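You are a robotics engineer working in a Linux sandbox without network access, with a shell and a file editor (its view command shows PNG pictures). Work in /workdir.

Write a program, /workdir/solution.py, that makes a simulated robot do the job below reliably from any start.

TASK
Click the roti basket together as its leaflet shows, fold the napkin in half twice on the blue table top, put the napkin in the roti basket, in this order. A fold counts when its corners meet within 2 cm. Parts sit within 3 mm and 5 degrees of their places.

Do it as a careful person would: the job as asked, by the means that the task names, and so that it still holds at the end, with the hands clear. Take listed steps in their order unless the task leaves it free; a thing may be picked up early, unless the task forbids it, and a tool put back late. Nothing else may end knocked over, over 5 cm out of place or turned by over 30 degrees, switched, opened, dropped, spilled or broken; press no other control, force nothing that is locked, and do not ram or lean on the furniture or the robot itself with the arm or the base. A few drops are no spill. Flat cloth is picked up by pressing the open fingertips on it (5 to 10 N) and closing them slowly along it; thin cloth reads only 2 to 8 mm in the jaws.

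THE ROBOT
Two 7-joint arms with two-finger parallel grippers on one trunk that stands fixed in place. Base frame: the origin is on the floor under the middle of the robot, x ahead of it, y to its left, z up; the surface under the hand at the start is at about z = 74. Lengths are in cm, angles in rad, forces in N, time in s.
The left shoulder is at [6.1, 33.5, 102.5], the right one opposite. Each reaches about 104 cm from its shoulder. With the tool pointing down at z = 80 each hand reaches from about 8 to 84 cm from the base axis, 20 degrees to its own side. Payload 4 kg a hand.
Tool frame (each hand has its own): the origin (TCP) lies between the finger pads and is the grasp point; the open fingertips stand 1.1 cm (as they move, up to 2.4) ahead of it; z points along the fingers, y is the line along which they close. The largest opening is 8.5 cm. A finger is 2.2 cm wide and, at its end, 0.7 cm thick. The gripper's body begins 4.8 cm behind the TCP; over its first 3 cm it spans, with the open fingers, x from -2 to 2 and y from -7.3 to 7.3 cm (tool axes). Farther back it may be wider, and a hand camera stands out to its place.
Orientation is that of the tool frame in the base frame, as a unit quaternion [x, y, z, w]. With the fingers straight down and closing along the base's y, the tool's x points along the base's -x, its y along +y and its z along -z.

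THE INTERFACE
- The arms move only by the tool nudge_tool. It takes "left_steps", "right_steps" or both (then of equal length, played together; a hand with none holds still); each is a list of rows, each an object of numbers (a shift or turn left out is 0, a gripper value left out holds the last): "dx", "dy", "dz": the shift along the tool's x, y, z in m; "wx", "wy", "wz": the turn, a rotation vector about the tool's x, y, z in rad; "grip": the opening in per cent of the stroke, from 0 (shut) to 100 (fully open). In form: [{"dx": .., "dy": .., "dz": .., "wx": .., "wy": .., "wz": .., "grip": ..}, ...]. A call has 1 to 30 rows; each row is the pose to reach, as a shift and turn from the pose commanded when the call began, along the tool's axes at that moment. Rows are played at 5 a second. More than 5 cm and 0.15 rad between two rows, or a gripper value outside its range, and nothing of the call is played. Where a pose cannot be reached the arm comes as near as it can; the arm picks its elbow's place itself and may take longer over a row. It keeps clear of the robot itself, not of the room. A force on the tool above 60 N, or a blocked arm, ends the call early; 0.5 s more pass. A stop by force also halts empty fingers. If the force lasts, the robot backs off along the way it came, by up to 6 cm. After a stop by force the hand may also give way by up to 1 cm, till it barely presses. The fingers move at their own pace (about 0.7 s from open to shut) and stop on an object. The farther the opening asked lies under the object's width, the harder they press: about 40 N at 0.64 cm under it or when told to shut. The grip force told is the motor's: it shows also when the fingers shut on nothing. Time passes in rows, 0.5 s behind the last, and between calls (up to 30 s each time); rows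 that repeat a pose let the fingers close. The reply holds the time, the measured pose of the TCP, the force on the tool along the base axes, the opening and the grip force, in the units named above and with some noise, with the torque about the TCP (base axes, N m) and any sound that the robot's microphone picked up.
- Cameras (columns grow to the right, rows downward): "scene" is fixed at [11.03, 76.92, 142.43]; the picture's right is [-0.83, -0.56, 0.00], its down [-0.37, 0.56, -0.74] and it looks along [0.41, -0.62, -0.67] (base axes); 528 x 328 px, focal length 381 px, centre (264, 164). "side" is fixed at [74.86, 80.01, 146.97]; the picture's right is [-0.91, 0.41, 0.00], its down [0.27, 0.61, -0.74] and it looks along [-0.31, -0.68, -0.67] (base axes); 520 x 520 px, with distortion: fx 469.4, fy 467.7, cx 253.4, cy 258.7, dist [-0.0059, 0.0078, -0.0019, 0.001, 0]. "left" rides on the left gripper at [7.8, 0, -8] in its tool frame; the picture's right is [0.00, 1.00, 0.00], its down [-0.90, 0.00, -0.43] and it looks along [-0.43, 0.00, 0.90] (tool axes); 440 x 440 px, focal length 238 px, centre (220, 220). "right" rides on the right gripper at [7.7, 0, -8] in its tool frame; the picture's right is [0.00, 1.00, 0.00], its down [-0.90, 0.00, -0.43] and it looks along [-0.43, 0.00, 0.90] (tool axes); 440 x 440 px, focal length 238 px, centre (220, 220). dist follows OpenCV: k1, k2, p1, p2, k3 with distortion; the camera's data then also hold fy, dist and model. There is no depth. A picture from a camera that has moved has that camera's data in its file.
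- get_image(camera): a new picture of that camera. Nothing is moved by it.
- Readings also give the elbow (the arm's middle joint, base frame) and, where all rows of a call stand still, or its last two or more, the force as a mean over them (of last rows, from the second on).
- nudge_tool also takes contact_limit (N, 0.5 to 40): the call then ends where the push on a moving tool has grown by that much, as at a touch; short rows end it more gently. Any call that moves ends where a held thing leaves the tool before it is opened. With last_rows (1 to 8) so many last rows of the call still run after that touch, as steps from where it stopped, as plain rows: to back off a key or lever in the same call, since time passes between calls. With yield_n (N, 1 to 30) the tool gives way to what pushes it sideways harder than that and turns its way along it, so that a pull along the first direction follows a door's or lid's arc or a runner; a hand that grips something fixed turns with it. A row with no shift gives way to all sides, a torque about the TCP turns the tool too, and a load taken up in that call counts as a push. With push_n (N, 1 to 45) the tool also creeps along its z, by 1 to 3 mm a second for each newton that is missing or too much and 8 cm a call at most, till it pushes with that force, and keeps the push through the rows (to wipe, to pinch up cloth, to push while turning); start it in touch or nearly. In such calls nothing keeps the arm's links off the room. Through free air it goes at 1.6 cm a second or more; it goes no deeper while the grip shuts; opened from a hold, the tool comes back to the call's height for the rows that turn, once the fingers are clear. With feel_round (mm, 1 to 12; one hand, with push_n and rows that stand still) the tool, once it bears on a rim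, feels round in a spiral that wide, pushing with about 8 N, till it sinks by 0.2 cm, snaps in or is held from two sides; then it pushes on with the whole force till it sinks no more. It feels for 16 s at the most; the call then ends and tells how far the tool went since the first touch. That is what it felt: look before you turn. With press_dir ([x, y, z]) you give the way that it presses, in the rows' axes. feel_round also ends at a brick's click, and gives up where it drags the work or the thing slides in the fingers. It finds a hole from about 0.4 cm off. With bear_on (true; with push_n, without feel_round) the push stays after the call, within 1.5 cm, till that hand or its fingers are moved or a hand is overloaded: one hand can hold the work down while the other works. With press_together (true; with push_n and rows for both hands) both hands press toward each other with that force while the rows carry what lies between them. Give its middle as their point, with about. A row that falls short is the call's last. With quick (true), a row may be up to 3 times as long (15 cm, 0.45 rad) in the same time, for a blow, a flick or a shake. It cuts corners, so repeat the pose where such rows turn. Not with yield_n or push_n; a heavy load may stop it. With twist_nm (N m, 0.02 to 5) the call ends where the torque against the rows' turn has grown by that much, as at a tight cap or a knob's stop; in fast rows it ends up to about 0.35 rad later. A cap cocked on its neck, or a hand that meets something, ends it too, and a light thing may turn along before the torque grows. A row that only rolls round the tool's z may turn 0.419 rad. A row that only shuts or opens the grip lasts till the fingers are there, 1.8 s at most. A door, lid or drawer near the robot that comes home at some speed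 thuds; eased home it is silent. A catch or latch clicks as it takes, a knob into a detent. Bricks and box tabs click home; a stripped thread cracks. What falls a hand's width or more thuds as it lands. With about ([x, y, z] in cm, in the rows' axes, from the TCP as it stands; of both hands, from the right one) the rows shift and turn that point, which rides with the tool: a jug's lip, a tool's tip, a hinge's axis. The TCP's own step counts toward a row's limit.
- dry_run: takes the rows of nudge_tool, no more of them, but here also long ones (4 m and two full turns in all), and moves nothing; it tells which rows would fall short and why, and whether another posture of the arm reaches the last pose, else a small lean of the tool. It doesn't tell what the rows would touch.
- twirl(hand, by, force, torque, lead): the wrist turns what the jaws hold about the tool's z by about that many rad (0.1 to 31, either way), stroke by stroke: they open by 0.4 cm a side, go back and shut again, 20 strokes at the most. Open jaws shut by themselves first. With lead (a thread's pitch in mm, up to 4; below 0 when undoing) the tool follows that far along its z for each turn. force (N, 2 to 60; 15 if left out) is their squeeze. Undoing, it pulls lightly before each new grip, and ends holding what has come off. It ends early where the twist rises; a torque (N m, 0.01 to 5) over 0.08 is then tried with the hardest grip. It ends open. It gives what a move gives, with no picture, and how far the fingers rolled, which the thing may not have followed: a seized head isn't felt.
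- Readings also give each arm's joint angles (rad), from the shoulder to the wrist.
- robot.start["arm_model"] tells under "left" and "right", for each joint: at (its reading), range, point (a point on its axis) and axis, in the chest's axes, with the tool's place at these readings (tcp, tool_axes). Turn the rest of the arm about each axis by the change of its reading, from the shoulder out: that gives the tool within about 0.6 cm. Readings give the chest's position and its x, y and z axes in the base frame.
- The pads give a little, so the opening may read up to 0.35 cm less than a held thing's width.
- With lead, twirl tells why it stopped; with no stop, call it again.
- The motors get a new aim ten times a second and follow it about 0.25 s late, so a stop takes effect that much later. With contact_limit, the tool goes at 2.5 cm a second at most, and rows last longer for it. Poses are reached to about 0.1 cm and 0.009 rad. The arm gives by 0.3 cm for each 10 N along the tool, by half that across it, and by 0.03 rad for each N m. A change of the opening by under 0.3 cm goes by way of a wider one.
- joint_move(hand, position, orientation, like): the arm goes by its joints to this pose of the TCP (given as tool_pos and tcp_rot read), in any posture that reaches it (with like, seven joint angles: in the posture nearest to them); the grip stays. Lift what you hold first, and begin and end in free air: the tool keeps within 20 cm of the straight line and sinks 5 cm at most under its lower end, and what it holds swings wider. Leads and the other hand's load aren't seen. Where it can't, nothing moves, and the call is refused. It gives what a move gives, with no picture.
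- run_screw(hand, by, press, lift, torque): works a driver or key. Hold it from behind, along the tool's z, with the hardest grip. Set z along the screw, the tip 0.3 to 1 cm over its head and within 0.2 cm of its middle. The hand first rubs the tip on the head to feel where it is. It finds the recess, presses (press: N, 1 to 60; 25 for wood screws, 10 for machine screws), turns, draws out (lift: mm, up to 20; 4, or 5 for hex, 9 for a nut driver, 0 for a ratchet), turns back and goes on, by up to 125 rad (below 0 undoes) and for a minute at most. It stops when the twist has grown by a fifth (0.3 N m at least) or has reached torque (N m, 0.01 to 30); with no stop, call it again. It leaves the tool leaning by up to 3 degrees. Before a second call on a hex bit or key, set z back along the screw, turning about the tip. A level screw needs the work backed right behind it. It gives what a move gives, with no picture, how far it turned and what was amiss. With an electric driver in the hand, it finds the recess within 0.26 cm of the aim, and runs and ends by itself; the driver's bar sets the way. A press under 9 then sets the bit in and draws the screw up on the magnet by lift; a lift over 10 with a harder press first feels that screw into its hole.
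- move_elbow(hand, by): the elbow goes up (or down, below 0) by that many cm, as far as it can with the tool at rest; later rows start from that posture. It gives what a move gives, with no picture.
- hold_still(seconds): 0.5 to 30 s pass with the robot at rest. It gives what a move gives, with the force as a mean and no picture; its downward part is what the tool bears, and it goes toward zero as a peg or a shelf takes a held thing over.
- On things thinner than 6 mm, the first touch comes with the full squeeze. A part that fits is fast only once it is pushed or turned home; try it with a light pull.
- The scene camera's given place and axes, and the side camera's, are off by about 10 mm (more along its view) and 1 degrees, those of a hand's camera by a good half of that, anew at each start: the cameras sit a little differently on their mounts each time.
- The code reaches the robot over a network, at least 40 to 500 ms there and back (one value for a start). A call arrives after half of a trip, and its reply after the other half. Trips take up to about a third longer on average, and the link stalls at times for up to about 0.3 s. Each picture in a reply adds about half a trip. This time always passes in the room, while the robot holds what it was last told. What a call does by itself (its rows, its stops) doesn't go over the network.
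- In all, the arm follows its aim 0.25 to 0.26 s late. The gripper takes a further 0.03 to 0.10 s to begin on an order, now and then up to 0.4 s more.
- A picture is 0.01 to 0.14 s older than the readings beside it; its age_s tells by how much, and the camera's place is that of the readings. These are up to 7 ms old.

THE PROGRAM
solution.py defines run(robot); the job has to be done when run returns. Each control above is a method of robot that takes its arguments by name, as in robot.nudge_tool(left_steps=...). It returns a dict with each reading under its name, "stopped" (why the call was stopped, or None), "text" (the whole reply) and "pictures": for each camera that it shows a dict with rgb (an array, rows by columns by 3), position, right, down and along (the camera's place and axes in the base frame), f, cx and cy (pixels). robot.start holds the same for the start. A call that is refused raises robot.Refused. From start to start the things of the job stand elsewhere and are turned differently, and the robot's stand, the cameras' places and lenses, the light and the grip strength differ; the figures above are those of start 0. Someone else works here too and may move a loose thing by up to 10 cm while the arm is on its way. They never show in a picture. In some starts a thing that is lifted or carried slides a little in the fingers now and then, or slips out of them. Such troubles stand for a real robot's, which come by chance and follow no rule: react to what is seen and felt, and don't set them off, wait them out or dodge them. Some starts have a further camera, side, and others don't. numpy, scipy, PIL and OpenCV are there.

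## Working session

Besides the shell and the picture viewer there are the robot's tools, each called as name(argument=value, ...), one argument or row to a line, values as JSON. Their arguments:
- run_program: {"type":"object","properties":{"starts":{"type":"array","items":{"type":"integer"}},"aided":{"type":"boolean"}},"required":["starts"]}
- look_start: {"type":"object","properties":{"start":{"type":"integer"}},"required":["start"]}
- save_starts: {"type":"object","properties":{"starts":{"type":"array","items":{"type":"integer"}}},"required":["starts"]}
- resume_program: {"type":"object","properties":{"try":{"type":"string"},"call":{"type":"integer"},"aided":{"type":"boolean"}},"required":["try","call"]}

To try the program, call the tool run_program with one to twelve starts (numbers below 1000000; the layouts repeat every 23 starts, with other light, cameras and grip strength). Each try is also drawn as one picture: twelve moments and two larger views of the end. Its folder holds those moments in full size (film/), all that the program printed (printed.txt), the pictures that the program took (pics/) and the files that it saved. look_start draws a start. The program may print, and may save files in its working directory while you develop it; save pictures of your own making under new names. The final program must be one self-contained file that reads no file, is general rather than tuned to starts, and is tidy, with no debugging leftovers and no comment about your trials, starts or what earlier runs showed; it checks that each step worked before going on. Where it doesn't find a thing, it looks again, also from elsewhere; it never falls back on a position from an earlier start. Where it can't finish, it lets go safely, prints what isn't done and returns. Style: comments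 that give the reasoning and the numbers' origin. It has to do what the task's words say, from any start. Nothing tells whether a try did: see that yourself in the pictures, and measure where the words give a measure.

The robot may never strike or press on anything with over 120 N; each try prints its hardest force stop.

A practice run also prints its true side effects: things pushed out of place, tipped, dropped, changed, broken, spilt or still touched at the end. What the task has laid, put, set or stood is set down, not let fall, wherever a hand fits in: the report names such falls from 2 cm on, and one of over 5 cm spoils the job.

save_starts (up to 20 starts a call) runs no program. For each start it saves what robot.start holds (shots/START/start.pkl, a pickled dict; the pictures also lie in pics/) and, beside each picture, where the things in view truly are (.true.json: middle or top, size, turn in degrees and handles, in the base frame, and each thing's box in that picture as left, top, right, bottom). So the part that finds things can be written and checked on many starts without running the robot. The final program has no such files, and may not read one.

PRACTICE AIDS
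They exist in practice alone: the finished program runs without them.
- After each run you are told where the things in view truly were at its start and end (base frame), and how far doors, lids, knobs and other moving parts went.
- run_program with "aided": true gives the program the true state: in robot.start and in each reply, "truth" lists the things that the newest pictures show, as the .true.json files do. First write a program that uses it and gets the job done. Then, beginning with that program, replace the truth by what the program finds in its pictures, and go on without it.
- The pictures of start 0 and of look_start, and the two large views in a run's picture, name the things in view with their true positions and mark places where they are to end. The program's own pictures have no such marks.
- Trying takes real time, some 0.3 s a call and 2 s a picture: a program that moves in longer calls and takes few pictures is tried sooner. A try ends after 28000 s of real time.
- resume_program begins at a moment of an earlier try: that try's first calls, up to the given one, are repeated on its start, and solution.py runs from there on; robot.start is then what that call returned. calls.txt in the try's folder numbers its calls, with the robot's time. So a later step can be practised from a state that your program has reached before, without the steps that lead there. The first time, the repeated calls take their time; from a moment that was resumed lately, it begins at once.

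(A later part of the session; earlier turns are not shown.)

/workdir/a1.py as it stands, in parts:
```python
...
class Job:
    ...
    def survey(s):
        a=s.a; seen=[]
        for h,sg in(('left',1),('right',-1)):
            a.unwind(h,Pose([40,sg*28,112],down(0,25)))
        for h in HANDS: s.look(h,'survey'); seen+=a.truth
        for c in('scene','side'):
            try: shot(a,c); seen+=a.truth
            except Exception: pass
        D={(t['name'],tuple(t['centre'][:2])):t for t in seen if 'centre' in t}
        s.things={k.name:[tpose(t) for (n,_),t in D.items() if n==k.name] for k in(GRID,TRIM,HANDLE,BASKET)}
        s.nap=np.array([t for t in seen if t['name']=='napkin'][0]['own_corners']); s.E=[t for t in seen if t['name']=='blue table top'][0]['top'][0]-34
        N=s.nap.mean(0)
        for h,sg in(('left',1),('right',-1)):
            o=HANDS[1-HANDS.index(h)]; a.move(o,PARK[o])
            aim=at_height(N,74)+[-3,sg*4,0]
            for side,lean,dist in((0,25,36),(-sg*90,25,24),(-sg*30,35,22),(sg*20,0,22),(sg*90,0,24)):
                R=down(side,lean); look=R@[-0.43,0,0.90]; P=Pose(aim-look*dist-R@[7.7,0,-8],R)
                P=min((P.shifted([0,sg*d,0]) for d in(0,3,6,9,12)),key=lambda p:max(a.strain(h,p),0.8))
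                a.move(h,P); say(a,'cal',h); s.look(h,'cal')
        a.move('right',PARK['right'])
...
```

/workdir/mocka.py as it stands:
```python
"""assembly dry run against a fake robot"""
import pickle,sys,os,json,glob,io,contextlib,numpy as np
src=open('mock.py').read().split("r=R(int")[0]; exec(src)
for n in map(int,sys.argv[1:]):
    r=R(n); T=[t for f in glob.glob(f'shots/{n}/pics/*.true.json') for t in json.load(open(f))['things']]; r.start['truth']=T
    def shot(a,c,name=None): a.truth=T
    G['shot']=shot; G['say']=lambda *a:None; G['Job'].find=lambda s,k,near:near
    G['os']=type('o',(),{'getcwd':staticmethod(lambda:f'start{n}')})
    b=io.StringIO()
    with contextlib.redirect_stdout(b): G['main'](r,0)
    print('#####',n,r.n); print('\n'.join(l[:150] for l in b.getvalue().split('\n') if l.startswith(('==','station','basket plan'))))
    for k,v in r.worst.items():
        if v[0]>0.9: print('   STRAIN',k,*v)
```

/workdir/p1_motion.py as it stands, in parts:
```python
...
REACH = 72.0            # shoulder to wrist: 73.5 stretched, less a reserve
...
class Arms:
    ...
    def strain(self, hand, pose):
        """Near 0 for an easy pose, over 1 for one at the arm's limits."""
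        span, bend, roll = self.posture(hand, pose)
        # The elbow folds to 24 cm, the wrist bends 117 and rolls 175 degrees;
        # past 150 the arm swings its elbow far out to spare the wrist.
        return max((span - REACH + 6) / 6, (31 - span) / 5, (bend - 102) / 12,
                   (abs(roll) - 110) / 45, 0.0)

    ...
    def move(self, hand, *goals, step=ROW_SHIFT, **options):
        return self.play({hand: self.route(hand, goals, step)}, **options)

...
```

```bash
cd /workdir && python - <<'E'
s=open('a1.py').read()
s=s.replace("((0,25,36),(-sg*90,25,24),(-sg*30,35,22),(sg*20,0,22),(sg*90,0,24))","((0,15,36),(-sg*90,25,24),(-sg*40,0,22),(sg*20,-10,22),(sg*90,0,24))")
open('a1.py','w').write(s)
s=open('p1_motion.py').read()
s=s.replace("""        return max((span - REACH + 6) / 6, (31 - span) / 5, (bend - 102) / 12,
                   (abs(roll) - 110) / 45, 0.0)""","""        # A nearly straight wrist has to spin fast for a small move.
        return max((span - REACH + 6) / 6, (31 - span) / 5, (bend - 102) / 12,
                   (25 - bend) / 18, (abs(roll) - 110) / 45, 0.0)""")
open('p1_motion.py','w').write(s)
E
cat p1_motion.py dev.py a1.py > solution.py; python mocka.py $(seq 0 22) | grep -E "####|STRAIN|station|cost (0\.[6-9]|[1-9])" | cut -c1-130 | paste -sd' ' | sed 's/#####/\n/g; s/{[^}]*}//g'
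```

```text
 0 127 station [49.  1. 74.]  
 1 126 station [ 49. -10.  74.]  
 2 127 station [49.  1. 74.]  == trim right cost 0.93 roll 0 g [-0.34  0.   -0.94] 180.0 at [ 85.8  -35.1   75.25] -177.0 seat [49.   11.1  78.95] -1.4033418597 
 3 129 station [54.  8. 74.]  == trim right cost 0.9 roll 20 g [ 0.  0. -1.] 0.0 at [ 82.1  -18.1   75.25] -76.0 seat [54.   -2.1  78.95] 0.0 
 4 126 station [48. -4. 74.]  
 5 126 station [48.  1. 74.]  
 6 129 station [54.  1. 74.]  == trim right cost 0.61 roll -10 g [ 0.  0. -1.] 180.0 at [ 78.6  -22.8   75.25] 103.0 seat [54.   11.1  78.95] -1.403341859706975 
 7 126 station [49.  0. 74.]  == trim right cost 0.88 roll 0 g [ 0.5   0.   -0.87] 0.0 at [ 87.3  -27.1   75.25] -19.999999999999996 seat [49.   10.1  78.95] 0. 
 8 130 station [49.  1. 74.]  == trim right cost 0.89 roll -10 g [ 0.  0. -1.] 0.0 at [ 81.1  -35.7   75.25] 75.0 seat [49.   11.1  78.95] 180.0 
 9 129 station [54. -4. 74.]  == trim right cost 1.12 roll -20 g [ 0.  0. -1.] 0.0 at [ 81.3  -12.4   75.25] 81.0 seat [ 54.   -14.1   78.95] 0.0 
 10 129 station [46.  1. 74.]  == trim right cost 0.62 roll 10 g [ 0.  0. -1.] 180.0 at [ 29.6  -37.1   75.25] 109.0 seat [46.   -9.1  78.95] -1.4033418597069752 
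 11 126 station [49. -5. 74.]  
 12 127 station [48.  1. 74.]  
 13 129 station [54. -9. 74.]  == trim right cost 1.06 roll 20 g [ 0.  0. -1.] 0.0 at [ 85.9  -35.1   75.25] -85.0 seat [54.    1.1  78.95] 0.0 == handle left cost 0.85 roll 0 g [ 0.26  0.   -0.97] 0.0 at [73.   23.8  79.45] 0.0 seat [65.  -9.  82.3] -90.00000000000003 
 14 126 station [49.  0. 74.]  
 15 126 station [48.  1. 74.]  
 16 127 station [49.  1. 74.]  == trim right cost 0.79 roll 0 g [ 0.34  0.   -0.94] 0.0 at [ 85.1  -36.2   75.25] -23.000000000000004 seat [49.   11.1  78.95] 0. 
 17 126 station [54. -2. 74.]  == trim right cost 0.8 roll 0 g [-0.34  0.   -0.94] 180.0 at [ 85.8  -35.4   75.25] 163.0 seat [ 54.   -12.1   78.95] -1.403341859 
 18 129 station [46. -5. 74.]  
 19 126 station [49. -3. 74.]  
 20 126 station [46.  1. 74.]  
 21 127 station [46. -4. 74.]  
 22 129 station [49.  1. 74.]  == trim right cost 1.12 roll -20 g [ 0.  0. -1.] 0.0 at [ 83.6  -35.8   75.25] 53.0 seat [49.   -9.1  78.95] 0.0
```

run_program(
  starts=[1,2,3,7,9,10,11,13,18,19,20,22],
  aided=true,
)

```text
start 1: the program ran to its end; ended at 269 s after 186 calls; force stops 0; side effects: none; picture: runs/034_start1/film.png
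truly, at the start (base frame, cm): roti basket middle [55.7, -45.5, 76.2], turned -86.0 degrees; steam grid middle [56.5, 8.5, 74.8], turned -94.0 degrees; steam grid middle [48.8, 29.5, 74.8], turned -136.0 degrees; basket handle middle [68.0, 23.8, 77.2], turned -90.0 degrees; rim trim middle [38.9, -45.9, 74.6], turned -111.0 degrees; basket handle middle [68.0, 16.8, 77.2], turned -90.0 degrees; rim trim middle [77.6, -49.4, 74.6], turned 145.0 degrees; napkin middle [63.9, -13.4, 74.1], its own corners [[47.5, 1.4, 74.1], [49.2, -28.7, 74.1], [78.6, -27.5, 75.8], [77.8, 2.4, 74.2]], 100% lying open; blue table top top [70.0, -16.7, 74.0], turned -90.0 degrees; roti basket top [55.7, -45.5, 75.2], turned -86.0 degrees
truly, at the end (base frame, cm): roti basket middle [55.9, -42.3, 76.2], turned -7.0 degrees; steam grid middle [50.9, -41.7, 75.2], turned 173.0 degrees; steam grid middle [61.0, -43.1, 75.2], turned 173.0 degrees; basket handle middle [66.7, -43.7, 80.0], turned 173.0 degrees; rim trim middle [57.2, -32.3, 78.3], turned -7.0 degrees; basket handle middle [45.1, -41.0, 80.0], turned 173.0 degrees; rim trim middle [54.6, -52.4, 78.3], turned 173.0 degrees; napkin middle [63.9, -13.4, 74.1], its own corners [[47.6, 1.5, 74.1], [49.2, -28.7, 74.1], [78.6, -27.5, 75.8], [77.7, 2.5, 74.1]], 100% lying open; blue table top top [70.0, -16.7, 74.0], turned -90.0 degrees

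start 2: the program ran to its end; ended at 290 s after 188 calls; force stops 0; side effects: rb grid0 on the floor; picture: runs/034_start2/film.png
truly, at the start (base frame, cm): roti basket middle [55.9, -33.5, 76.2], turned 85.0 degrees; steam grid middle [48.7, 18.9, 74.8], turned -91.0 degrees; steam grid middle [49.5, 39.0, 74.8], turned 68.0 degrees; basket handle middle [68.0, 33.8, 77.2], turned -90.0 degrees; rim trim middle [40.6, -25.5, 74.6], turned -97.0 degrees; basket handle middle [68.0, 26.8, 77.2], turned -90.0 degrees; rim trim middle [85.8, -35.1, 74.6], turned -177.0 degrees; napkin middle [56.3, 2.1, 74.1], its own corners [[39.9, 16.9, 74.9], [41.4, -13.2, 74.1], [71.7, -12.3, 74.2], [70.2, 17.9, 74.1]], 100% lying open; blue table top top [70.0, -6.7, 74.0], turned -90.0 degrees; roti basket top [55.9, -33.5, 75.2], turned 85.0 degrees
truly, at the end (base frame, cm): roti basket middle [54.3, -26.4, 77.3], turned 173.0 degrees; steam grid middle [28.8, -16.0, 3.1], turned 22.0 degrees; steam grid middle [59.2, -27.1, 76.2], turned -8.0 degrees; basket handle middle [65.3, -27.6, 80.7], turned 173.0 degrees; rim trim middle [49.8, -27.1, 74.6], turned -44.0 degrees; basket handle middle [43.7, -24.9, 81.5], turned 173.0 degrees; rim trim middle [55.6, -16.3, 78.7], turned 173.0 degrees; napkin middle [60.5, -24.6, 74.2], its own corners [[43.2, -11.4, 74.1], [52.6, -26.1, 74.1], [74.7, -40.0, 74.2], [73.0, -9.8, 74.1]], 81% lying open; blue table top top [70.0, -6.7, 74.0], turned -90.0 degrees; roti basket top [54.3, -26.5, 76.2], turned 173.0 degrees

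start 3: the program ran to its end; ended at 340 s after 191 calls; force stops 0; side effects: rb grid0 on the floor; picture: runs/034_start3/film.png
truly, at the start (base frame, cm): roti basket middle [63.3, -31.2, 76.2], turned -106.0 degrees; steam grid middle [55.1, 31.2, 74.8], turned 95.0 degrees; steam grid middle [50.6, 54.0, 74.8], turned 153.0 degrees; basket handle middle [73.0, 43.8, 77.2], turned -90.0 degrees; rim trim middle [45.1, -14.4, 74.6], turned -97.0 degrees; basket handle middle [73.0, 36.8, 77.2], turned -90.0 degrees; rim trim middle [82.1, -18.1, 74.6], turned -76.0 degrees; napkin middle [62.6, 7.2, 74.0], its own corners [[46.2, 22.2, 74.1], [47.6, -8.0, 74.1], [78.0, -7.3, 74.2], [76.6, 23.0, 74.1]], 100% lying open; blue table top top [75.0, 3.3, 74.0], turned -90.0 degrees; roti basket top [63.3, -31.2, 75.2], turned -106.0 degrees
truly, at the end (base frame, cm): roti basket middle [59.5, -26.1, 76.4], turned -7.0 degrees; steam grid middle [51.9, 3.4, 0.8], turned 1.0 degrees; steam grid middle [64.5, -26.9, 75.4], turned 174.0 degrees; basket handle middle [70.4, -27.4, 80.1], turned 173.0 degrees; rim trim middle [60.8, -16.0, 78.3], turned -7.0 degrees; basket handle middle [48.7, -24.7, 80.2], turned 173.0 degrees; rim trim middle [59.8, -35.3, 76.0], turned -8.0 degrees; napkin middle [65.0, -26.9, 74.1], its own corners [[48.5, -13.1, 74.1], [50.0, -40.0, 74.2], [79.8, -41.4, 74.2], [78.5, -11.4, 74.1]], 97% lying open; blue table top top [75.0, 3.3, 74.0], turned -90.0 degrees; roti basket top [59.5, -26.1, 75.3], turned -7.0 degrees

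start 7: the program ran to its end; ended at 272 s after 186 calls; force stops 0; side effects: none; picture: runs/034_start7/film.png
truly, at the start (base frame, cm): roti basket middle [56.0, -37.8, 76.2], turned -85.0 degrees; steam grid middle [48.1, 22.2, 74.8], turned -60.0 degrees; steam grid middle [48.1, 43.8, 74.8], turned 41.0 degrees; basket handle middle [68.0, 33.8, 77.2], turned -90.0 degrees; rim trim middle [39.8, -30.0, 74.6], turned -91.0 degrees; basket handle middle [68.0, 26.8, 77.2], turned -90.0 degrees; rim trim middle [87.3, -27.1, 74.6], turned -20.0 degrees; napkin middle [54.3, -5.6, 74.0], its own corners [[39.2, 10.7, 74.1], [38.1, -19.5, 74.1], [68.4, -21.2, 74.2], [69.5, 9.0, 74.1]], 100% lying open; blue table top top [70.0, -6.7, 74.0], turned -90.0 degrees; roti basket top [56.0, -37.8, 75.2], turned -85.0 degrees
truly, at the end (base frame, cm): roti basket middle [57.0, -34.9, 76.2], turned -7.0 degrees; steam grid middle [52.1, 23.5, 74.8], turned -59.0 degrees; steam grid middle [61.7, -35.5, 75.4], turned -6.0 degrees; basket handle middle [69.6, -36.4, 80.1], turned 173.0 degrees; rim trim middle [55.8, -44.9, 78.3], turned -7.0 degrees; basket handle middle [46.2, -33.6, 80.0], turned 173.0 degrees; rim trim middle [58.2, -24.8, 78.3], turned -7.0 degrees; napkin middle [54.2, -5.5, 74.0], its own corners [[39.2, 10.6, 74.1], [38.2, -19.6, 74.1], [68.3, -21.0, 74.2], [69.2, 9.1, 74.1]], 100% lying open; blue table top top [70.0, -6.7, 74.0], turned -90.0 degrees; roti basket top [57.0, -34.9, 75.2], turned -7.0 degrees

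start 9: the program ran to its end; ended at 274 s after 190 calls; force stops 0; side effects: none; picture: runs/034_start9/film.png
truly, at the start (base frame, cm): roti basket middle [65.6, -40.2, 76.2], turned -69.0 degrees; steam grid middle [55.5, 14.2, 74.8], turned -90.0 degrees; steam grid middle [56.9, 32.6, 74.8], turned -33.0 degrees; basket handle middle [73.0, 28.8, 77.2], turned -90.0 degrees; rim trim middle [45.9, -37.3, 74.6], turned -79.0 degrees; basket handle middle [73.0, 21.8, 77.2], turned -90.0 degrees; rim trim middle [81.3, -12.4, 74.6], turned 81.0 degrees; napkin middle [62.6, -7.8, 74.0], its own corners [[46.3, 7.2, 74.1], [47.6, -23.0, 74.1], [78.0, -22.3, 74.2], [76.6, 8.0, 74.1]], 100% lying open; blue table top top [75.0, -11.7, 74.0], turned -90.0 degrees; roti basket top [65.6, -40.2, 75.2], turned -69.0 degrees
truly, at the end (base frame, cm): roti basket middle [61.5, -36.7, 76.3], turned -9.0 degrees; steam grid middle [62.3, -36.5, 77.4], turned 127.0 degrees; steam grid middle [66.6, -37.6, 75.3], turned -9.0 degrees; basket handle middle [72.3, -38.4, 80.2], turned 171.0 degrees; rim trim middle [60.2, -16.7, 74.7], turned -70.0 degrees; basket handle middle [50.7, -34.9, 80.2], turned 171.0 degrees; rim trim middle [59.9, -46.7, 78.4], turned -9.0 degrees; napkin middle [66.4, -35.4, 74.1], its own corners [[45.2, -30.2, 74.1], [61.3, -55.5, 74.1], [86.4, -41.0, 74.2], [71.1, -14.9, 74.1]], 100% lying open; blue table top top [75.0, -11.7, 74.0], turned -90.0 degrees; roti basket top [61.5, -36.7, 75.3], turned -9.0 degrees

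start 10: the program ran to its end; ended at 340 s after 193 calls; force stops 1, the hardest at 85 N; side effects: none; picture: runs/034_start10/film.png
truly, at the start (base frame, cm): roti basket middle [48.5, -32.1, 76.2], turned 89.0 degrees; steam grid middle [37.8, 23.8, 74.8], turned 72.0 degrees; steam grid middle [41.8, 43.4, 74.8], turned -140.0 degrees; basket handle middle [58.0, 33.8, 77.2], turned -90.0 degrees; rim trim middle [29.6, -37.1, 74.6], turned 109.0 degrees; basket handle middle [58.0, 26.8, 77.2], turned -90.0 degrees; rim trim middle [64.4, -38.9, 74.6], turned 78.0 degrees; napkin middle [47.6, -2.8, 74.0], its own corners [[31.2, 12.2, 74.1], [32.6, -18.0, 74.1], [63.0, -17.3, 74.2], [61.6, 13.0, 74.1]], 100% lying open; blue table top top [60.0, -6.7, 74.0], turned -90.0 degrees; roti basket top [48.5, -32.1, 75.2], turned 89.0 degrees; roti basket leaflet middle [76.1, -2.8, 87.3], turned -90.0 degrees
truly, at the end (base frame, cm): roti basket middle [52.6, -31.3, 77.1], turned 172.0 degrees; steam grid middle [57.7, -31.8, 76.1], turned -7.0 degrees; steam grid middle [35.3, 38.0, 74.8], turned -140.0 degrees; basket handle middle [64.0, -33.6, 81.7], turned 169.0 degrees; rim trim middle [52.4, -41.6, 78.4], turned 172.0 degrees; basket handle middle [52.7, -20.7, 74.6], turned -50.0 degrees; rim trim middle [52.8, -40.4, 76.0], turned 174.0 degrees; napkin middle [55.9, -32.0, 74.2], its own corners [[52.4, -11.4, 74.1], [37.4, -37.0, 74.1], [64.5, -48.1, 74.2], [66.9, -23.1, 74.4]], 78% lying open; blue table top top [60.0, -6.7, 74.0], turned -90.0 degrees; roti basket top [52.6, -31.3, 76.0], turned 172.0 degrees

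start 11: the program ran to its end; ended at 359 s after 189 calls; force stops 0; side effects: none; picture: runs/034_start11/film.png
truly, at the start (base frame, cm): roti basket middle [56.5, -42.2, 76.2], turned -90.0 degrees; steam grid middle [50.4, 16.7, 74.8], turned -67.0 degrees; steam grid middle [47.5, 33.9, 74.8], turned 103.0 degrees; basket handle middle [68.0, 23.8, 77.2], turned -90.0 degrees; rim trim middle [40.4, -42.8, 74.6], turned 113.0 degrees; basket handle middle [68.0, 16.8, 77.2], turned -90.0 degrees; rim trim middle [77.5, -39.5, 74.6], turned -149.0 degrees; napkin middle [57.1, -10.3, 74.0], its own corners [[40.1, 3.9, 74.1], [42.9, -26.2, 74.1], [73.1, -24.0, 74.2], [70.4, 6.2, 74.1]], 100% lying open; blue table top top [70.0, -16.7, 74.0], turned -90.0 degrees; roti basket top [56.5, -42.2, 75.2], turned -90.0 degrees; roti basket leaflet middle [89.7, -9.7, 87.3], turned -95.0 degrees
truly, at the end (base frame, cm): roti basket middle [55.4, -39.7, 76.5], turned -7.0 degrees; steam grid middle [50.3, -39.0, 75.5], turned 174.0 degrees; steam grid middle [60.3, -40.2, 75.7], turned -9.0 degrees; basket handle middle [66.2, -41.1, 80.3], turned 173.0 degrees; rim trim middle [57.7, -32.9, 76.5], turned -179.0 degrees; basket handle middle [44.6, -38.4, 80.3], turned 172.0 degrees; rim trim middle [49.4, -18.7, 74.7], turned -170.0 degrees; napkin middle [57.5, -18.5, 74.5], its own corners [[43.8, -27.4, 74.2], [44.6, -29.2, 74.1], [74.4, -23.2, 74.2], [59.4, -2.9, 74.1]], 57% lying open; blue table top top [70.0, -16.7, 74.0], turned -90.0 degrees; roti basket top [55.4, -39.7, 75.5], turned -7.0 degrees

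start 13: the program ran to its end; ended at 333 s after 189 calls; force stops 0; side effects: none; picture: runs/034_start13/film.png
truly, at the start (base frame, cm): roti basket middle [61.6, -43.2, 76.2], turned -90.0 degrees; steam grid middle [53.5, 12.7, 74.8], turned 65.0 degrees; steam grid middle [59.5, 35.1, 74.8], turned -88.0 degrees; basket handle middle [73.0, 23.8, 77.2], turned -90.0 degrees; rim trim middle [44.2, -43.7, 74.6], turned -81.0 degrees; basket handle middle [73.0, 16.8, 77.2], turned -90.0 degrees; rim trim middle [85.9, -35.1, 74.6], turned -85.0 degrees; napkin middle [62.6, -12.8, 74.0], its own corners [[46.3, 2.2, 74.1], [47.6, -28.0, 74.1], [78.0, -27.3, 74.2], [76.6, 3.0, 74.1]], 100% lying open; blue table top top [75.0, -16.7, 74.0], turned -90.0 degrees; roti basket top [61.6, -43.2, 75.2], turned -90.0 degrees
truly, at the end (base frame, cm): roti basket middle [60.7, -41.6, 76.2], turned -7.0 degrees; steam grid middle [55.8, -40.8, 75.2], turned -7.0 degrees; steam grid middle [65.7, -42.0, 75.2], turned 172.0 degrees; basket handle middle [71.5, -42.9, 80.0], turned 173.0 degrees; rim trim middle [59.4, -51.6, 78.3], turned -7.0 degrees; basket handle middle [49.9, -40.2, 80.0], turned 173.0 degrees; rim trim middle [61.9, -31.5, 78.3], turned -7.0 degrees; napkin middle [62.5, -12.8, 74.0], its own corners [[46.3, 2.2, 74.1], [47.6, -27.9, 74.1], [77.8, -27.2, 74.2], [76.3, 3.0, 74.1]], 100% lying open; blue table top top [75.0, -16.7, 74.0], turned -90.0 degrees; roti basket top [60.7, -41.6, 75.2], turned -7.0 degrees

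start 18: the program ran to its end; ended at 276 s after 191 calls; force stops 1, the hardest at 60 N; side effects: none; picture: runs/034_start18/film.png
truly, at the start (base frame, cm): roti basket middle [49.6, -45.3, 76.2], turned -8.0 degrees; steam grid middle [56.3, 13.6, 74.8], turned 91.0 degrees; steam grid middle [38.7, 33.2, 74.8], turned -67.0 degrees; basket handle middle [58.0, 28.7, 77.2], turned -90.0 degrees; rim trim middle [31.9, -39.0, 74.6], turned 79.0 degrees; basket handle middle [58.0, 21.8, 77.2], turned -90.0 degrees; rim trim middle [69.2, -44.2, 74.6], turned -96.0 degrees; napkin middle [47.6, -7.8, 74.0], its own corners [[31.3, 7.2, 74.1], [32.6, -23.1, 74.1], [63.0, -22.3, 74.2], [61.6, 7.9, 74.1]], 100% lying open; blue table top top [60.0, -11.7, 74.0], turned -90.0 degrees; roti basket top [49.6, -45.3, 75.2], turned -8.0 degrees; roti basket leaflet middle [80.6, -5.7, 87.3], turned -87.0 degrees
truly, at the end (base frame, cm): roti basket middle [52.2, -36.8, 76.8], turned -7.0 degrees; steam grid middle [47.4, -36.0, 76.0], turned -8.0 degrees; steam grid middle [56.7, -37.1, 76.1], turned 173.0 degrees; basket handle middle [55.3, -14.2, 74.7], turned 88.0 degrees; rim trim middle [51.0, -46.9, 78.3], turned 173.0 degrees; basket handle middle [41.4, -35.7, 80.7], turned 173.0 degrees; rim trim middle [53.4, -26.8, 79.3], turned -7.0 degrees; napkin middle [52.6, -25.4, 74.5], its own corners [[45.0, -21.6, 76.9], [48.8, -41.5, 74.1], [69.3, -20.1, 74.2], [46.1, -16.4, 74.1]], 51% lying open; blue table top top [60.0, -11.7, 74.0], turned -90.0 degrees; roti basket top [52.2, -36.7, 75.8], turned -7.0 degrees

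start 19: the program ran to its end; ended at 260 s after 186 calls; force stops 0; side effects: none; picture: runs/034_start19/film.png
truly, at the start (base frame, cm): roti basket middle [57.4, -40.6, 76.2], turned -91.0 degrees; steam grid middle [47.0, 16.4, 74.8], turned -97.0 degrees; steam grid middle [53.0, 35.0, 74.8], turned 16.0 degrees; basket handle middle [68.0, 28.7, 77.2], turned -90.0 degrees; rim trim middle [42.7, -36.6, 74.6], turned -90.0 degrees; basket handle middle [68.0, 21.8, 77.2], turned -90.0 degrees; rim trim middle [58.7, -25.5, 74.6], turned -7.0 degrees; napkin middle [57.6, -7.8, 74.0], its own corners [[41.3, 7.2, 74.1], [42.6, -23.1, 74.1], [73.0, -22.3, 74.2], [71.6, 7.9, 74.1]], 100% lying open; blue table top top [70.0, -11.7, 74.0], turned -90.0 degrees; roti basket top [57.4, -40.6, 75.2], turned -91.0 degrees; roti basket leaflet middle [85.8, -3.3, 87.3], turned -96.0 degrees
truly, at the end (base frame, cm): roti basket middle [55.7, -36.7, 76.2], turned -7.0 degrees; steam grid middle [51.8, -36.3, 75.7], turned 173.0 degrees; steam grid middle [60.6, -37.1, 75.2], turned -7.0 degrees; basket handle middle [66.5, -38.0, 80.0], turned 173.0 degrees; rim trim middle [57.0, -26.6, 78.3], turned -7.0 degrees; basket handle middle [44.9, -35.4, 80.0], turned 173.0 degrees; rim trim middle [54.5, -46.8, 78.3], turned -7.0 degrees; napkin middle [57.6, -7.7, 74.0], its own corners [[41.6, 7.4, 74.1], [42.6, -22.8, 74.1], [72.9, -22.2, 74.2], [71.4, 8.0, 74.1]], 100% lying open; blue table top top [70.0, -11.7, 74.0], turned -90.0 degrees; roti basket top [55.7, -36.7, 75.2], turned -7.0 degrees

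start 20: the program ran to its end; ended at 275 s after 186 calls; force stops 0; side effects: none; picture: runs/034_start20/film.png
truly, at the start (base frame, cm): roti basket middle [46.3, -36.4, 76.2], turned -83.0 degrees; steam grid middle [38.9, 26.3, 74.8], turned -77.0 degrees; steam grid middle [37.8, 41.6, 74.8], turned -80.0 degrees; basket handle middle [58.0, 38.8, 77.2], turned -90.0 degrees; rim trim middle [34.5, -16.3, 74.6], turned 13.0 degrees; basket handle middle [58.0, 31.8, 77.2], turned -90.0 degrees; rim trim middle [71.0, -29.8, 74.6], turned 99.0 degrees; napkin middle [47.6, 2.2, 74.0], its own corners [[31.2, 17.2, 74.1], [32.6, -13.0, 74.1], [63.0, -12.3, 74.2], [61.6, 18.0, 74.1]], 100% lying open; blue table top top [60.0, -1.7, 74.0], turned -90.0 degrees; roti basket top [46.3, -36.4, 75.2], turned -83.0 degrees; roti basket leaflet middle [81.3, 2.7, 87.3], turned -86.0 degrees
truly, at the end (base frame, cm): roti basket middle [50.7, -26.5, 76.2], turned -7.0 degrees; steam grid middle [45.8, -25.9, 75.4], turned 172.0 degrees; steam grid middle [55.7, -27.1, 75.4], turned 174.0 degrees; basket handle middle [61.5, -27.9, 80.0], turned 173.0 degrees; rim trim middle [49.5, -36.6, 78.3], turned -7.0 degrees; basket handle middle [39.9, -25.2, 80.0], turned 173.0 degrees; rim trim middle [50.6, -16.3, 78.2], turned 173.0 degrees; napkin middle [46.2, 5.5, 74.2], its own corners [[32.7, 22.1, 74.1], [30.0, -1.0, 74.1], [58.7, -9.5, 74.1], [62.5, 17.4, 74.1]], 91% lying open; blue table top top [60.0, -1.7, 74.0], turned -90.0 degrees; roti basket top [50.7, -26.5, 75.2], turned -7.0 degrees

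start 22: the program ran to its end; ended at 296 s after 191 calls; force stops 0; side effects: none; picture: runs/034_start22/film.png
truly, at the start (base frame, cm): roti basket middle [57.1, -36.4, 76.2], turned -94.0 degrees; steam grid middle [51.9, 24.3, 74.8], turned 79.0 degrees; steam grid middle [48.4, 40.1, 74.8], turned 75.0 degrees; basket handle middle [68.0, 33.7, 77.2], turned -90.0 degrees; rim trim middle [40.9, -34.6, 74.6], turned -104.0 degrees; basket handle middle [68.0, 26.8, 77.2], turned -90.0 degrees; rim trim middle [83.6, -35.8, 74.6], turned 53.0 degrees; napkin middle [57.6, -2.8, 74.0], its own corners [[41.3, 12.2, 74.1], [42.6, -18.1, 74.1], [73.0, -17.3, 74.2], [71.6, 12.9, 74.1]], 100% lying open; blue table top top [70.0, -6.7, 74.0], turned -90.0 degrees; roti basket top [57.1, -36.4, 75.2], turned -94.0 degrees; roti basket leaflet middle [91.2, -1.8, 87.3], turned -87.0 degrees
truly, at the end (base frame, cm): roti basket middle [56.4, -30.9, 76.5], turned -12.0 degrees; steam grid middle [54.7, -31.2, 77.9], turned 12.0 degrees; steam grid middle [61.2, -31.8, 75.3], turned -12.0 degrees; basket handle middle [67.0, -33.2, 80.6], turned 168.0 degrees; rim trim middle [59.2, -21.1, 78.5], turned -12.0 degrees; basket handle middle [63.5, -32.3, 75.8], turned -29.0 degrees; rim trim middle [55.4, -41.1, 78.6], turned -12.0 degrees; napkin middle [64.0, -37.3, 74.2], its own corners [[53.3, -23.2, 74.1], [51.7, -40.8, 74.0], [76.1, -53.4, 74.2], [77.1, -23.5, 74.1]], 81% lying open; blue table top top [70.0, -6.7, 74.0], turned -90.0 degrees; roti basket top [56.4, -30.9, 75.5], turned -12.0 degrees
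```

```bash
cd /workdir; cat > lg.py <<'E'
import sys,re
for s in sys.argv[2:]:
    print('####',s)
    for l in open(f'runs/{sys.argv[1]}_start{s}/log.txt'):
        if l.startswith('cal'): continue
        l=re.sub(r" q \[[^\]]*\]","",l.rstrip()); l=re.sub(r"(\d\.\d\d)\d+",r"\1",l).replace("stopped in row","S").replace(" []","").replace("the force on the tool changed","")
        l=re.sub(r"'(name|size|foot_top_z|corners|top_z)': (\[\[.*?\]\]|\[.*?\]|'.*?'|[\d.]+),? ?","",l)
        print(l[:190])
E
python lg.py 034 3 | head -120
```

```text
#### 3
station [54.  8. 74.] {'steam grid': 2, 'rim trim': 2, 'basket handle': 2, 'roti basket': 1}
basket plan 0.11 [ 66.08 -21.49  78.07] -16.00 [43.9   8.   78.12] 89.99
bgrip True r 71.6 [66.02, -21.44, 78.17] F [-0.6, 0.4, 0.3] op 0.27 36.1 
bheld r 74.4 [66.03, -21.47, 80.63] F [-0.1, 0.4, -2.1] op 0.27 36.4 
[{'centre': [63.2, -31.2, 78.6], 'yaw': -106.0, 'tilt': 0, }]
bover r 78.8 [43.93, 7.95, 80.73] F [0.0, 0.0, -1.4] op 0.27 35.9 
[{'centre': [54.1, 7.9, 78.7], 'yaw': 0.0, 'tilt': 0, }]
bdown True r 82.0 [43.92, 8.03, 78.23] F [-0.2, 0.1, 1.8] op 0.27 36.0 
basket [54.    8.   74.05] 0.0 goal [54.  8. 74.] 0.0 [{'centre': [54.0, 8.0, 76.3], 'yaw': 0.0, 'tilt': 0, }] [{'centre': [62.6, 7.2, 74.0], 'own_corners': [[46.2, 22.2, 74.1], [47.6, -8.0,
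== grid left cost 0.11 roll 0 g [ 0.  0. -1.] 180.0 at [55.1  31.2  74.75] -175.00 seat [49.    8.   75.25] -90.00
look l 94.3 [55.08, 31.3, 85.35] F [0.0, 0.6, 0.4] op 8.54 0.0 
down True [55.1  31.2  77.37] l 101.1 [55.08, 31.29, 77.31] F [0.0, 0.8, -0.7] op 2.43 0.1 
grip l 102.6 [55.09, 31.29, 77.33] F [-0.3, -0.1, 0.2] op 0.36 37.0 
lift l 104.4 [55.14, 31.3, 79.34] F [-0.6, 0.9, -1.4] op 0.36 36.9 
hover True l 108.1 [48.95, 8.0, 84.39] F [-0.1, 1.0, 0.6] op 0.36 36.5 
  part [48.9   8.   81.85] 89.99 [0, 0] seat [49.    8.   75.25] 89.99 inhand [-0.    0.03 -0.08]
  part [49.    7.9  80.05] 89.99 [0, 0] seat [49.    8.   75.25] 89.99 inhand [ 0.01  0.02 -0.01]
touch True off (0, 0) above 0.02 l 115.1 [49.02, 8.04, 77.88] F [0.7, 0.2, 0.2] op 0.36 36.5 
push8 above -0.05 l 117.5 [49.12, 7.97, 77.81] F [-0.2, 1.8, 7.4] op 0.36 37.4 
RES grid (0, 0) err [0. 0. 0.] 0.0 [0, 0] basket [54.1   8.   74.05] 0.0
== grid left cost 0.14 roll 0 g [ 0.  0. -1.] 180.0 at [50.6  54.   74.75] -117.0 seat [59.1   8.   75.25] 89.99
look l 127.9 [50.54, 54.03, 85.46] F [-0.9, 0.5, 0.3] op 8.48 0.0 
down True [50.6  54.   77.37] l 134.0 [50.6, 53.85, 77.34] F [-0.2, -0.2, 0.6] op 2.44 0.1 
grip l 135.5 [50.6, 53.85, 77.37] F [0.5, 0.2, -0.8] op 0.41 36.7 
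lift l 137.4 [50.67, 53.93, 79.36] F [0.0, -0.5, -0.4] op 0.41 37.0 
hover True l 141.5 [59.03, 7.96, 84.47] F [1.0, 0.3, -1.0] op 0.41 37.3 
  part [59.    8.1  81.95] -90.00 [0, 0] seat [59.1   8.   75.25] -90.00 inhand [ 0.14 -0.03 -0.1 ]
  part [59.1   8.   80.15] -90.00 [0, 0] seat [59.1   8.   75.25] -90.00 inhand [ 0.07  0.02 -0.1 ]
touch True off (0, 0) above 0.07 l 148.6 [58.94, 7.89, 77.84] F [0.0, -1.1, 1.2] op 0.41 37.1 
push8 above 0.42 l 151.0 [59.15, 7.83, 78.19] F [1.5, 0.3, 5.2] op 0.47 37.3  ['heard: thud']
push14 above 0.32 l 153.4 [59.45, 7.73, 78.09] F [3.8, -1.9, 13.2] op 0.47 37.1 
feel above 0.04 l 170.5 [59.91, 8.31, 77.81] F [0.3, -1.5, 8.5] op 0.4 37.0 
chest axes: [[1.0, 0.0, 0.00], [0.0, 1.0, 0.00], [-0.00, -0.00, 1.0]]
RES grid (0, 0) err [-0.3 -0.6  0.2] 0.0 [0, 2] basket [55.1   8.1  74.05] 0.0
== trim right cost 0.9 roll 20 g [ 0.  0. -1.] 0.0 at [ 82.1  -18.1   75.25] -76.0 seat [55.1 -2.  79. ] 0.0
look r 183.2 [78.59, -19.05, 84.2] F [-0.3, -0.9, 0.1] op 8.45 0.1 
down False [ 81.21 -18.32  76.46] r 190.1 [81.06, -18.38, 76.85] F [-0.6, -1.5, 0.5] op 2.81 0.1 S 8 (right hand): 
grip r 195.2 [81.2, -18.42, 77.04] F [-0.4, -0.2, 2.9] op 1.28 40.9 
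lift r 197.1 [81.19, -18.41, 78.84] F [0.9, -0.1, -0.4] op 1.22 40.8 
hover True r 201.0 [55.15, -1.98, 82.76] F [0.4, -0.4, 0.2] op 1.22 41.0 
  part [55.   -2.1  80.95] 0.0 [0, 9] seat [55.1 -2.  79. ] 0.0 inhand [-0.14  0.11  0.44]
  part [55.1  -2.1  80.65] 0.0 [0, 9] seat [55.1 -2.  79. ] 0.0 inhand [-0.09  0.09  0.37]
touch True off (0, 0) above 0.16 r 205.9 [55.24, -1.85, 80.9] F [-0.1, 0.5, 0.9] op 1.22 40.9 
push8 above 0.02 r 208.3 [55.31, -1.78, 80.76] F [-0.3, -0.4, 7.5] op 1.22 40.6 
RES trim (0, 0) err [ 0.   -0.   -0.05] 0.0 [0, 0] basket [55.2   8.3  74.05] 0.0
== trim left cost 0.11 roll 0 g [ 0.  0. -1.] 0.0 at [ 45.1  -14.4   75.25] -97.0 seat [55.2 18.4 79. ] 0.0
look l 221.5 [45.17, -14.49, 84.64] F [-0.4, 0.1, -0.8] op 8.54 0.0 
down True [ 45.1  -14.4   76.62] l 229.0 [45.05, -14.29, 76.7] F [-0.1, -0.4, -0.5] op 2.75 0.0 
grip l 230.2 [45.05, -14.29, 76.72] F [-0.7, 0.8, 0.8] op 1.21 41.0 
lift l 232.0 [45.05, -14.27, 78.69] F [-0.3, 0.0, 0.2] op 1.21 41.0 
hover True l 235.8 [55.23, 18.33, 82.93] F [0.0, -0.3, 0.2] op 1.21 40.4 
  part [55.3  18.4  81.45] 0.0 [0, 0] seat [55.2 18.4 79. ] 0.0 inhand [ 0.08 -0.07  0.11]
  part [55.2  18.4  80.55] 0.0 [0, 0] seat [55.2 18.4 79. ] 0.0 inhand [0.08 0.03 0.09]
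touch True off (0, 0) above 0.04 l 240.7 [55.1, 18.39, 80.5] F [1.0, -1.2, 2.4] op 1.21 40.9 
push8 above -0.08 l 243.2 [55.25, 18.26, 80.38] F [-0.2, -0.7, 6.7] op 1.21 40.6  ['heard: snap']
RES trim (0, 0) err [-0.1   0.   -0.05] 0.0 [0, 0] basket [55.4   8.1  74.05] 0.0
== handle left cost 0.25 roll 0 g [ 0.  0. -1.] 0.0 at [73.   36.8  79.45] 0.0 seat [44.4   8.1  82.35] -90.00
look l 250.8 [72.99, 36.8, 86.55] F [0.6, -0.9, 0.1] op 8.47 0.1 
down True [73.   36.8  80.67] l 257.9 [72.95, 36.79, 80.82] F [-0.2, -0.2, -0.9] op 3.03 0.0 
grip l 259.3 [72.95, 36.81, 80.81] F [0.1, -0.4, -0.4] op 0.99 40.9 
lift l 261.1 [73.06, 36.77, 82.78] F [1.0, 0.1, 0.2] op 0.99 41.0 
hover True l 265.0 [44.32, 8.07, 89.68] F [-0.2, 0.5, 0.2] op 0.96 40.9 
  part [44.2   8.   88.35] -89.99 [0, 0] seat [44.4   8.1  82.35] -90.00 inhand [0.07 0.12 0.11]
  part [44.5   8.2  84.15] -90.00 [0, 0] seat [44.4   8.1  82.35] -90.00 inhand [-0.01  0.06  0.08]
touch True off (0, 0) above 0.06 l 270.5 [44.44, 8.13, 83.71] F [0.9, 1.0, 0.9] op 0.96 40.6  ['heard: snap']
push8 above 0.00 l 272.9 [44.46, 8.07, 83.65] F [-0.9, 1.3, 7.8] op 0.96 40.6 
RES handle (0, 0) err [-0.1  0.1  0. ] 0.0 [0, 0] basket [55.3   8.   74.05] 0.0
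== handle left cost 0.36 roll 0 g [ 0.  0. -1.] 0.0 at [73.   43.8  79.45] 0.0 seat [66.3   8.   82.35] -90.00
look l 282.6 [72.76, 43.86, 86.74] F [-0.1, 0.0, 0.2] op 8.51 0.1 
down True [73.   43.8  80.67] l 288.9 [73.02, 43.76, 80.68] F [0.3, 0.1, -0.3] op 3.04 0.1 
grip l 290.3 [73.01, 43.77, 80.68] F [0.2, 0.3, 0.3] op 1.0 40.6 
lift l 292.1 [72.95, 43.73, 82.64] F [0.2, -0.7, -0.1] op 0.96 40.9 
hover True l 296.0 [66.1, 8.11, 89.72] F [-0.1, 0.9, 0.2] op 0.96 40.7 
  part [66.1   8.1  88.55] -90.00 [0, 0] seat [66.3   8.   82.35] -90.00 inhand [ 0.01  0.   -0.05]
  part [66.3   8.1  84.25] -90.00 [0, 0] seat [66.3   8.   82.35] -90.00 inhand [-0.05  0.05 -0.08]
touch False off (0, 0) above 0.99 l 301.2 [66.29, 7.86, 84.48] F [-0.1, 0.2, 0.4] op 0.96 40.8 S 4 (left hand):  
push8 above -0.28 l 303.7 [66.37, 7.79, 83.21] F [-0.5, 0.2, 5.4] op 0.96 40.8  ['heard: snap']
RES handle (0, 0) err [ 0.  -0.1  0. ] 0.0 [0, 0] basket [55.4   7.8  74.05] 0.0
basket plan 0.04 [55.4  -2.3  78.67] -1.40e-14 [ 57.83 -36.02  78.62] -7.00
bgrip False r 324.7 [55.43, -2.31, 79.71] F [-0.8, -1.6, -0.3] op 0.25 36.0 
bheld r 326.3 [55.39, -2.31, 81.26] F [0.3, 0.2, -2.1] op 0.33 36.1 
[{'centre': [55.7, 7.8, 77.6], 'yaw': 0.0, 'tilt': 2, }]
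bover r 330.5 [57.68, -35.9, 80.98] F [-0.2, 0.1, -1.8] op 0.33 36.3 
[{'centre': [59.4, -26.0, 77.4], 'yaw': -7.0, 'tilt': 1, }]
bdown False r 333.2 [57.92, -36.14, 79.78] F [-0.1, -0.1, -1.2] op 0.28 36.3 S 7 (right hand): 
basket [ 59.5  -26.1   74.15] -7.0 goal [ 59.06 -26.    74.  ] -7.0 [{'centre': [59.5, -26.1, 76.4], 'yaw': -7.0, 'tilt': 0, }] [{'centre': [65.0, -26.9, 74.1], 'own_corners': [[48.5, -13.1,
[('roti basket', [59.5, -26.1, 76.4], -7.0, 0), ('steam grid', [51.9, 3.4, 0.8], 1.0, 0), ('steam grid', [64.5, -26.9, 75.4], 174.0, 1), ('basket handle', [70.4, -27.4, 80.1], 173.0, 0), ('r
```

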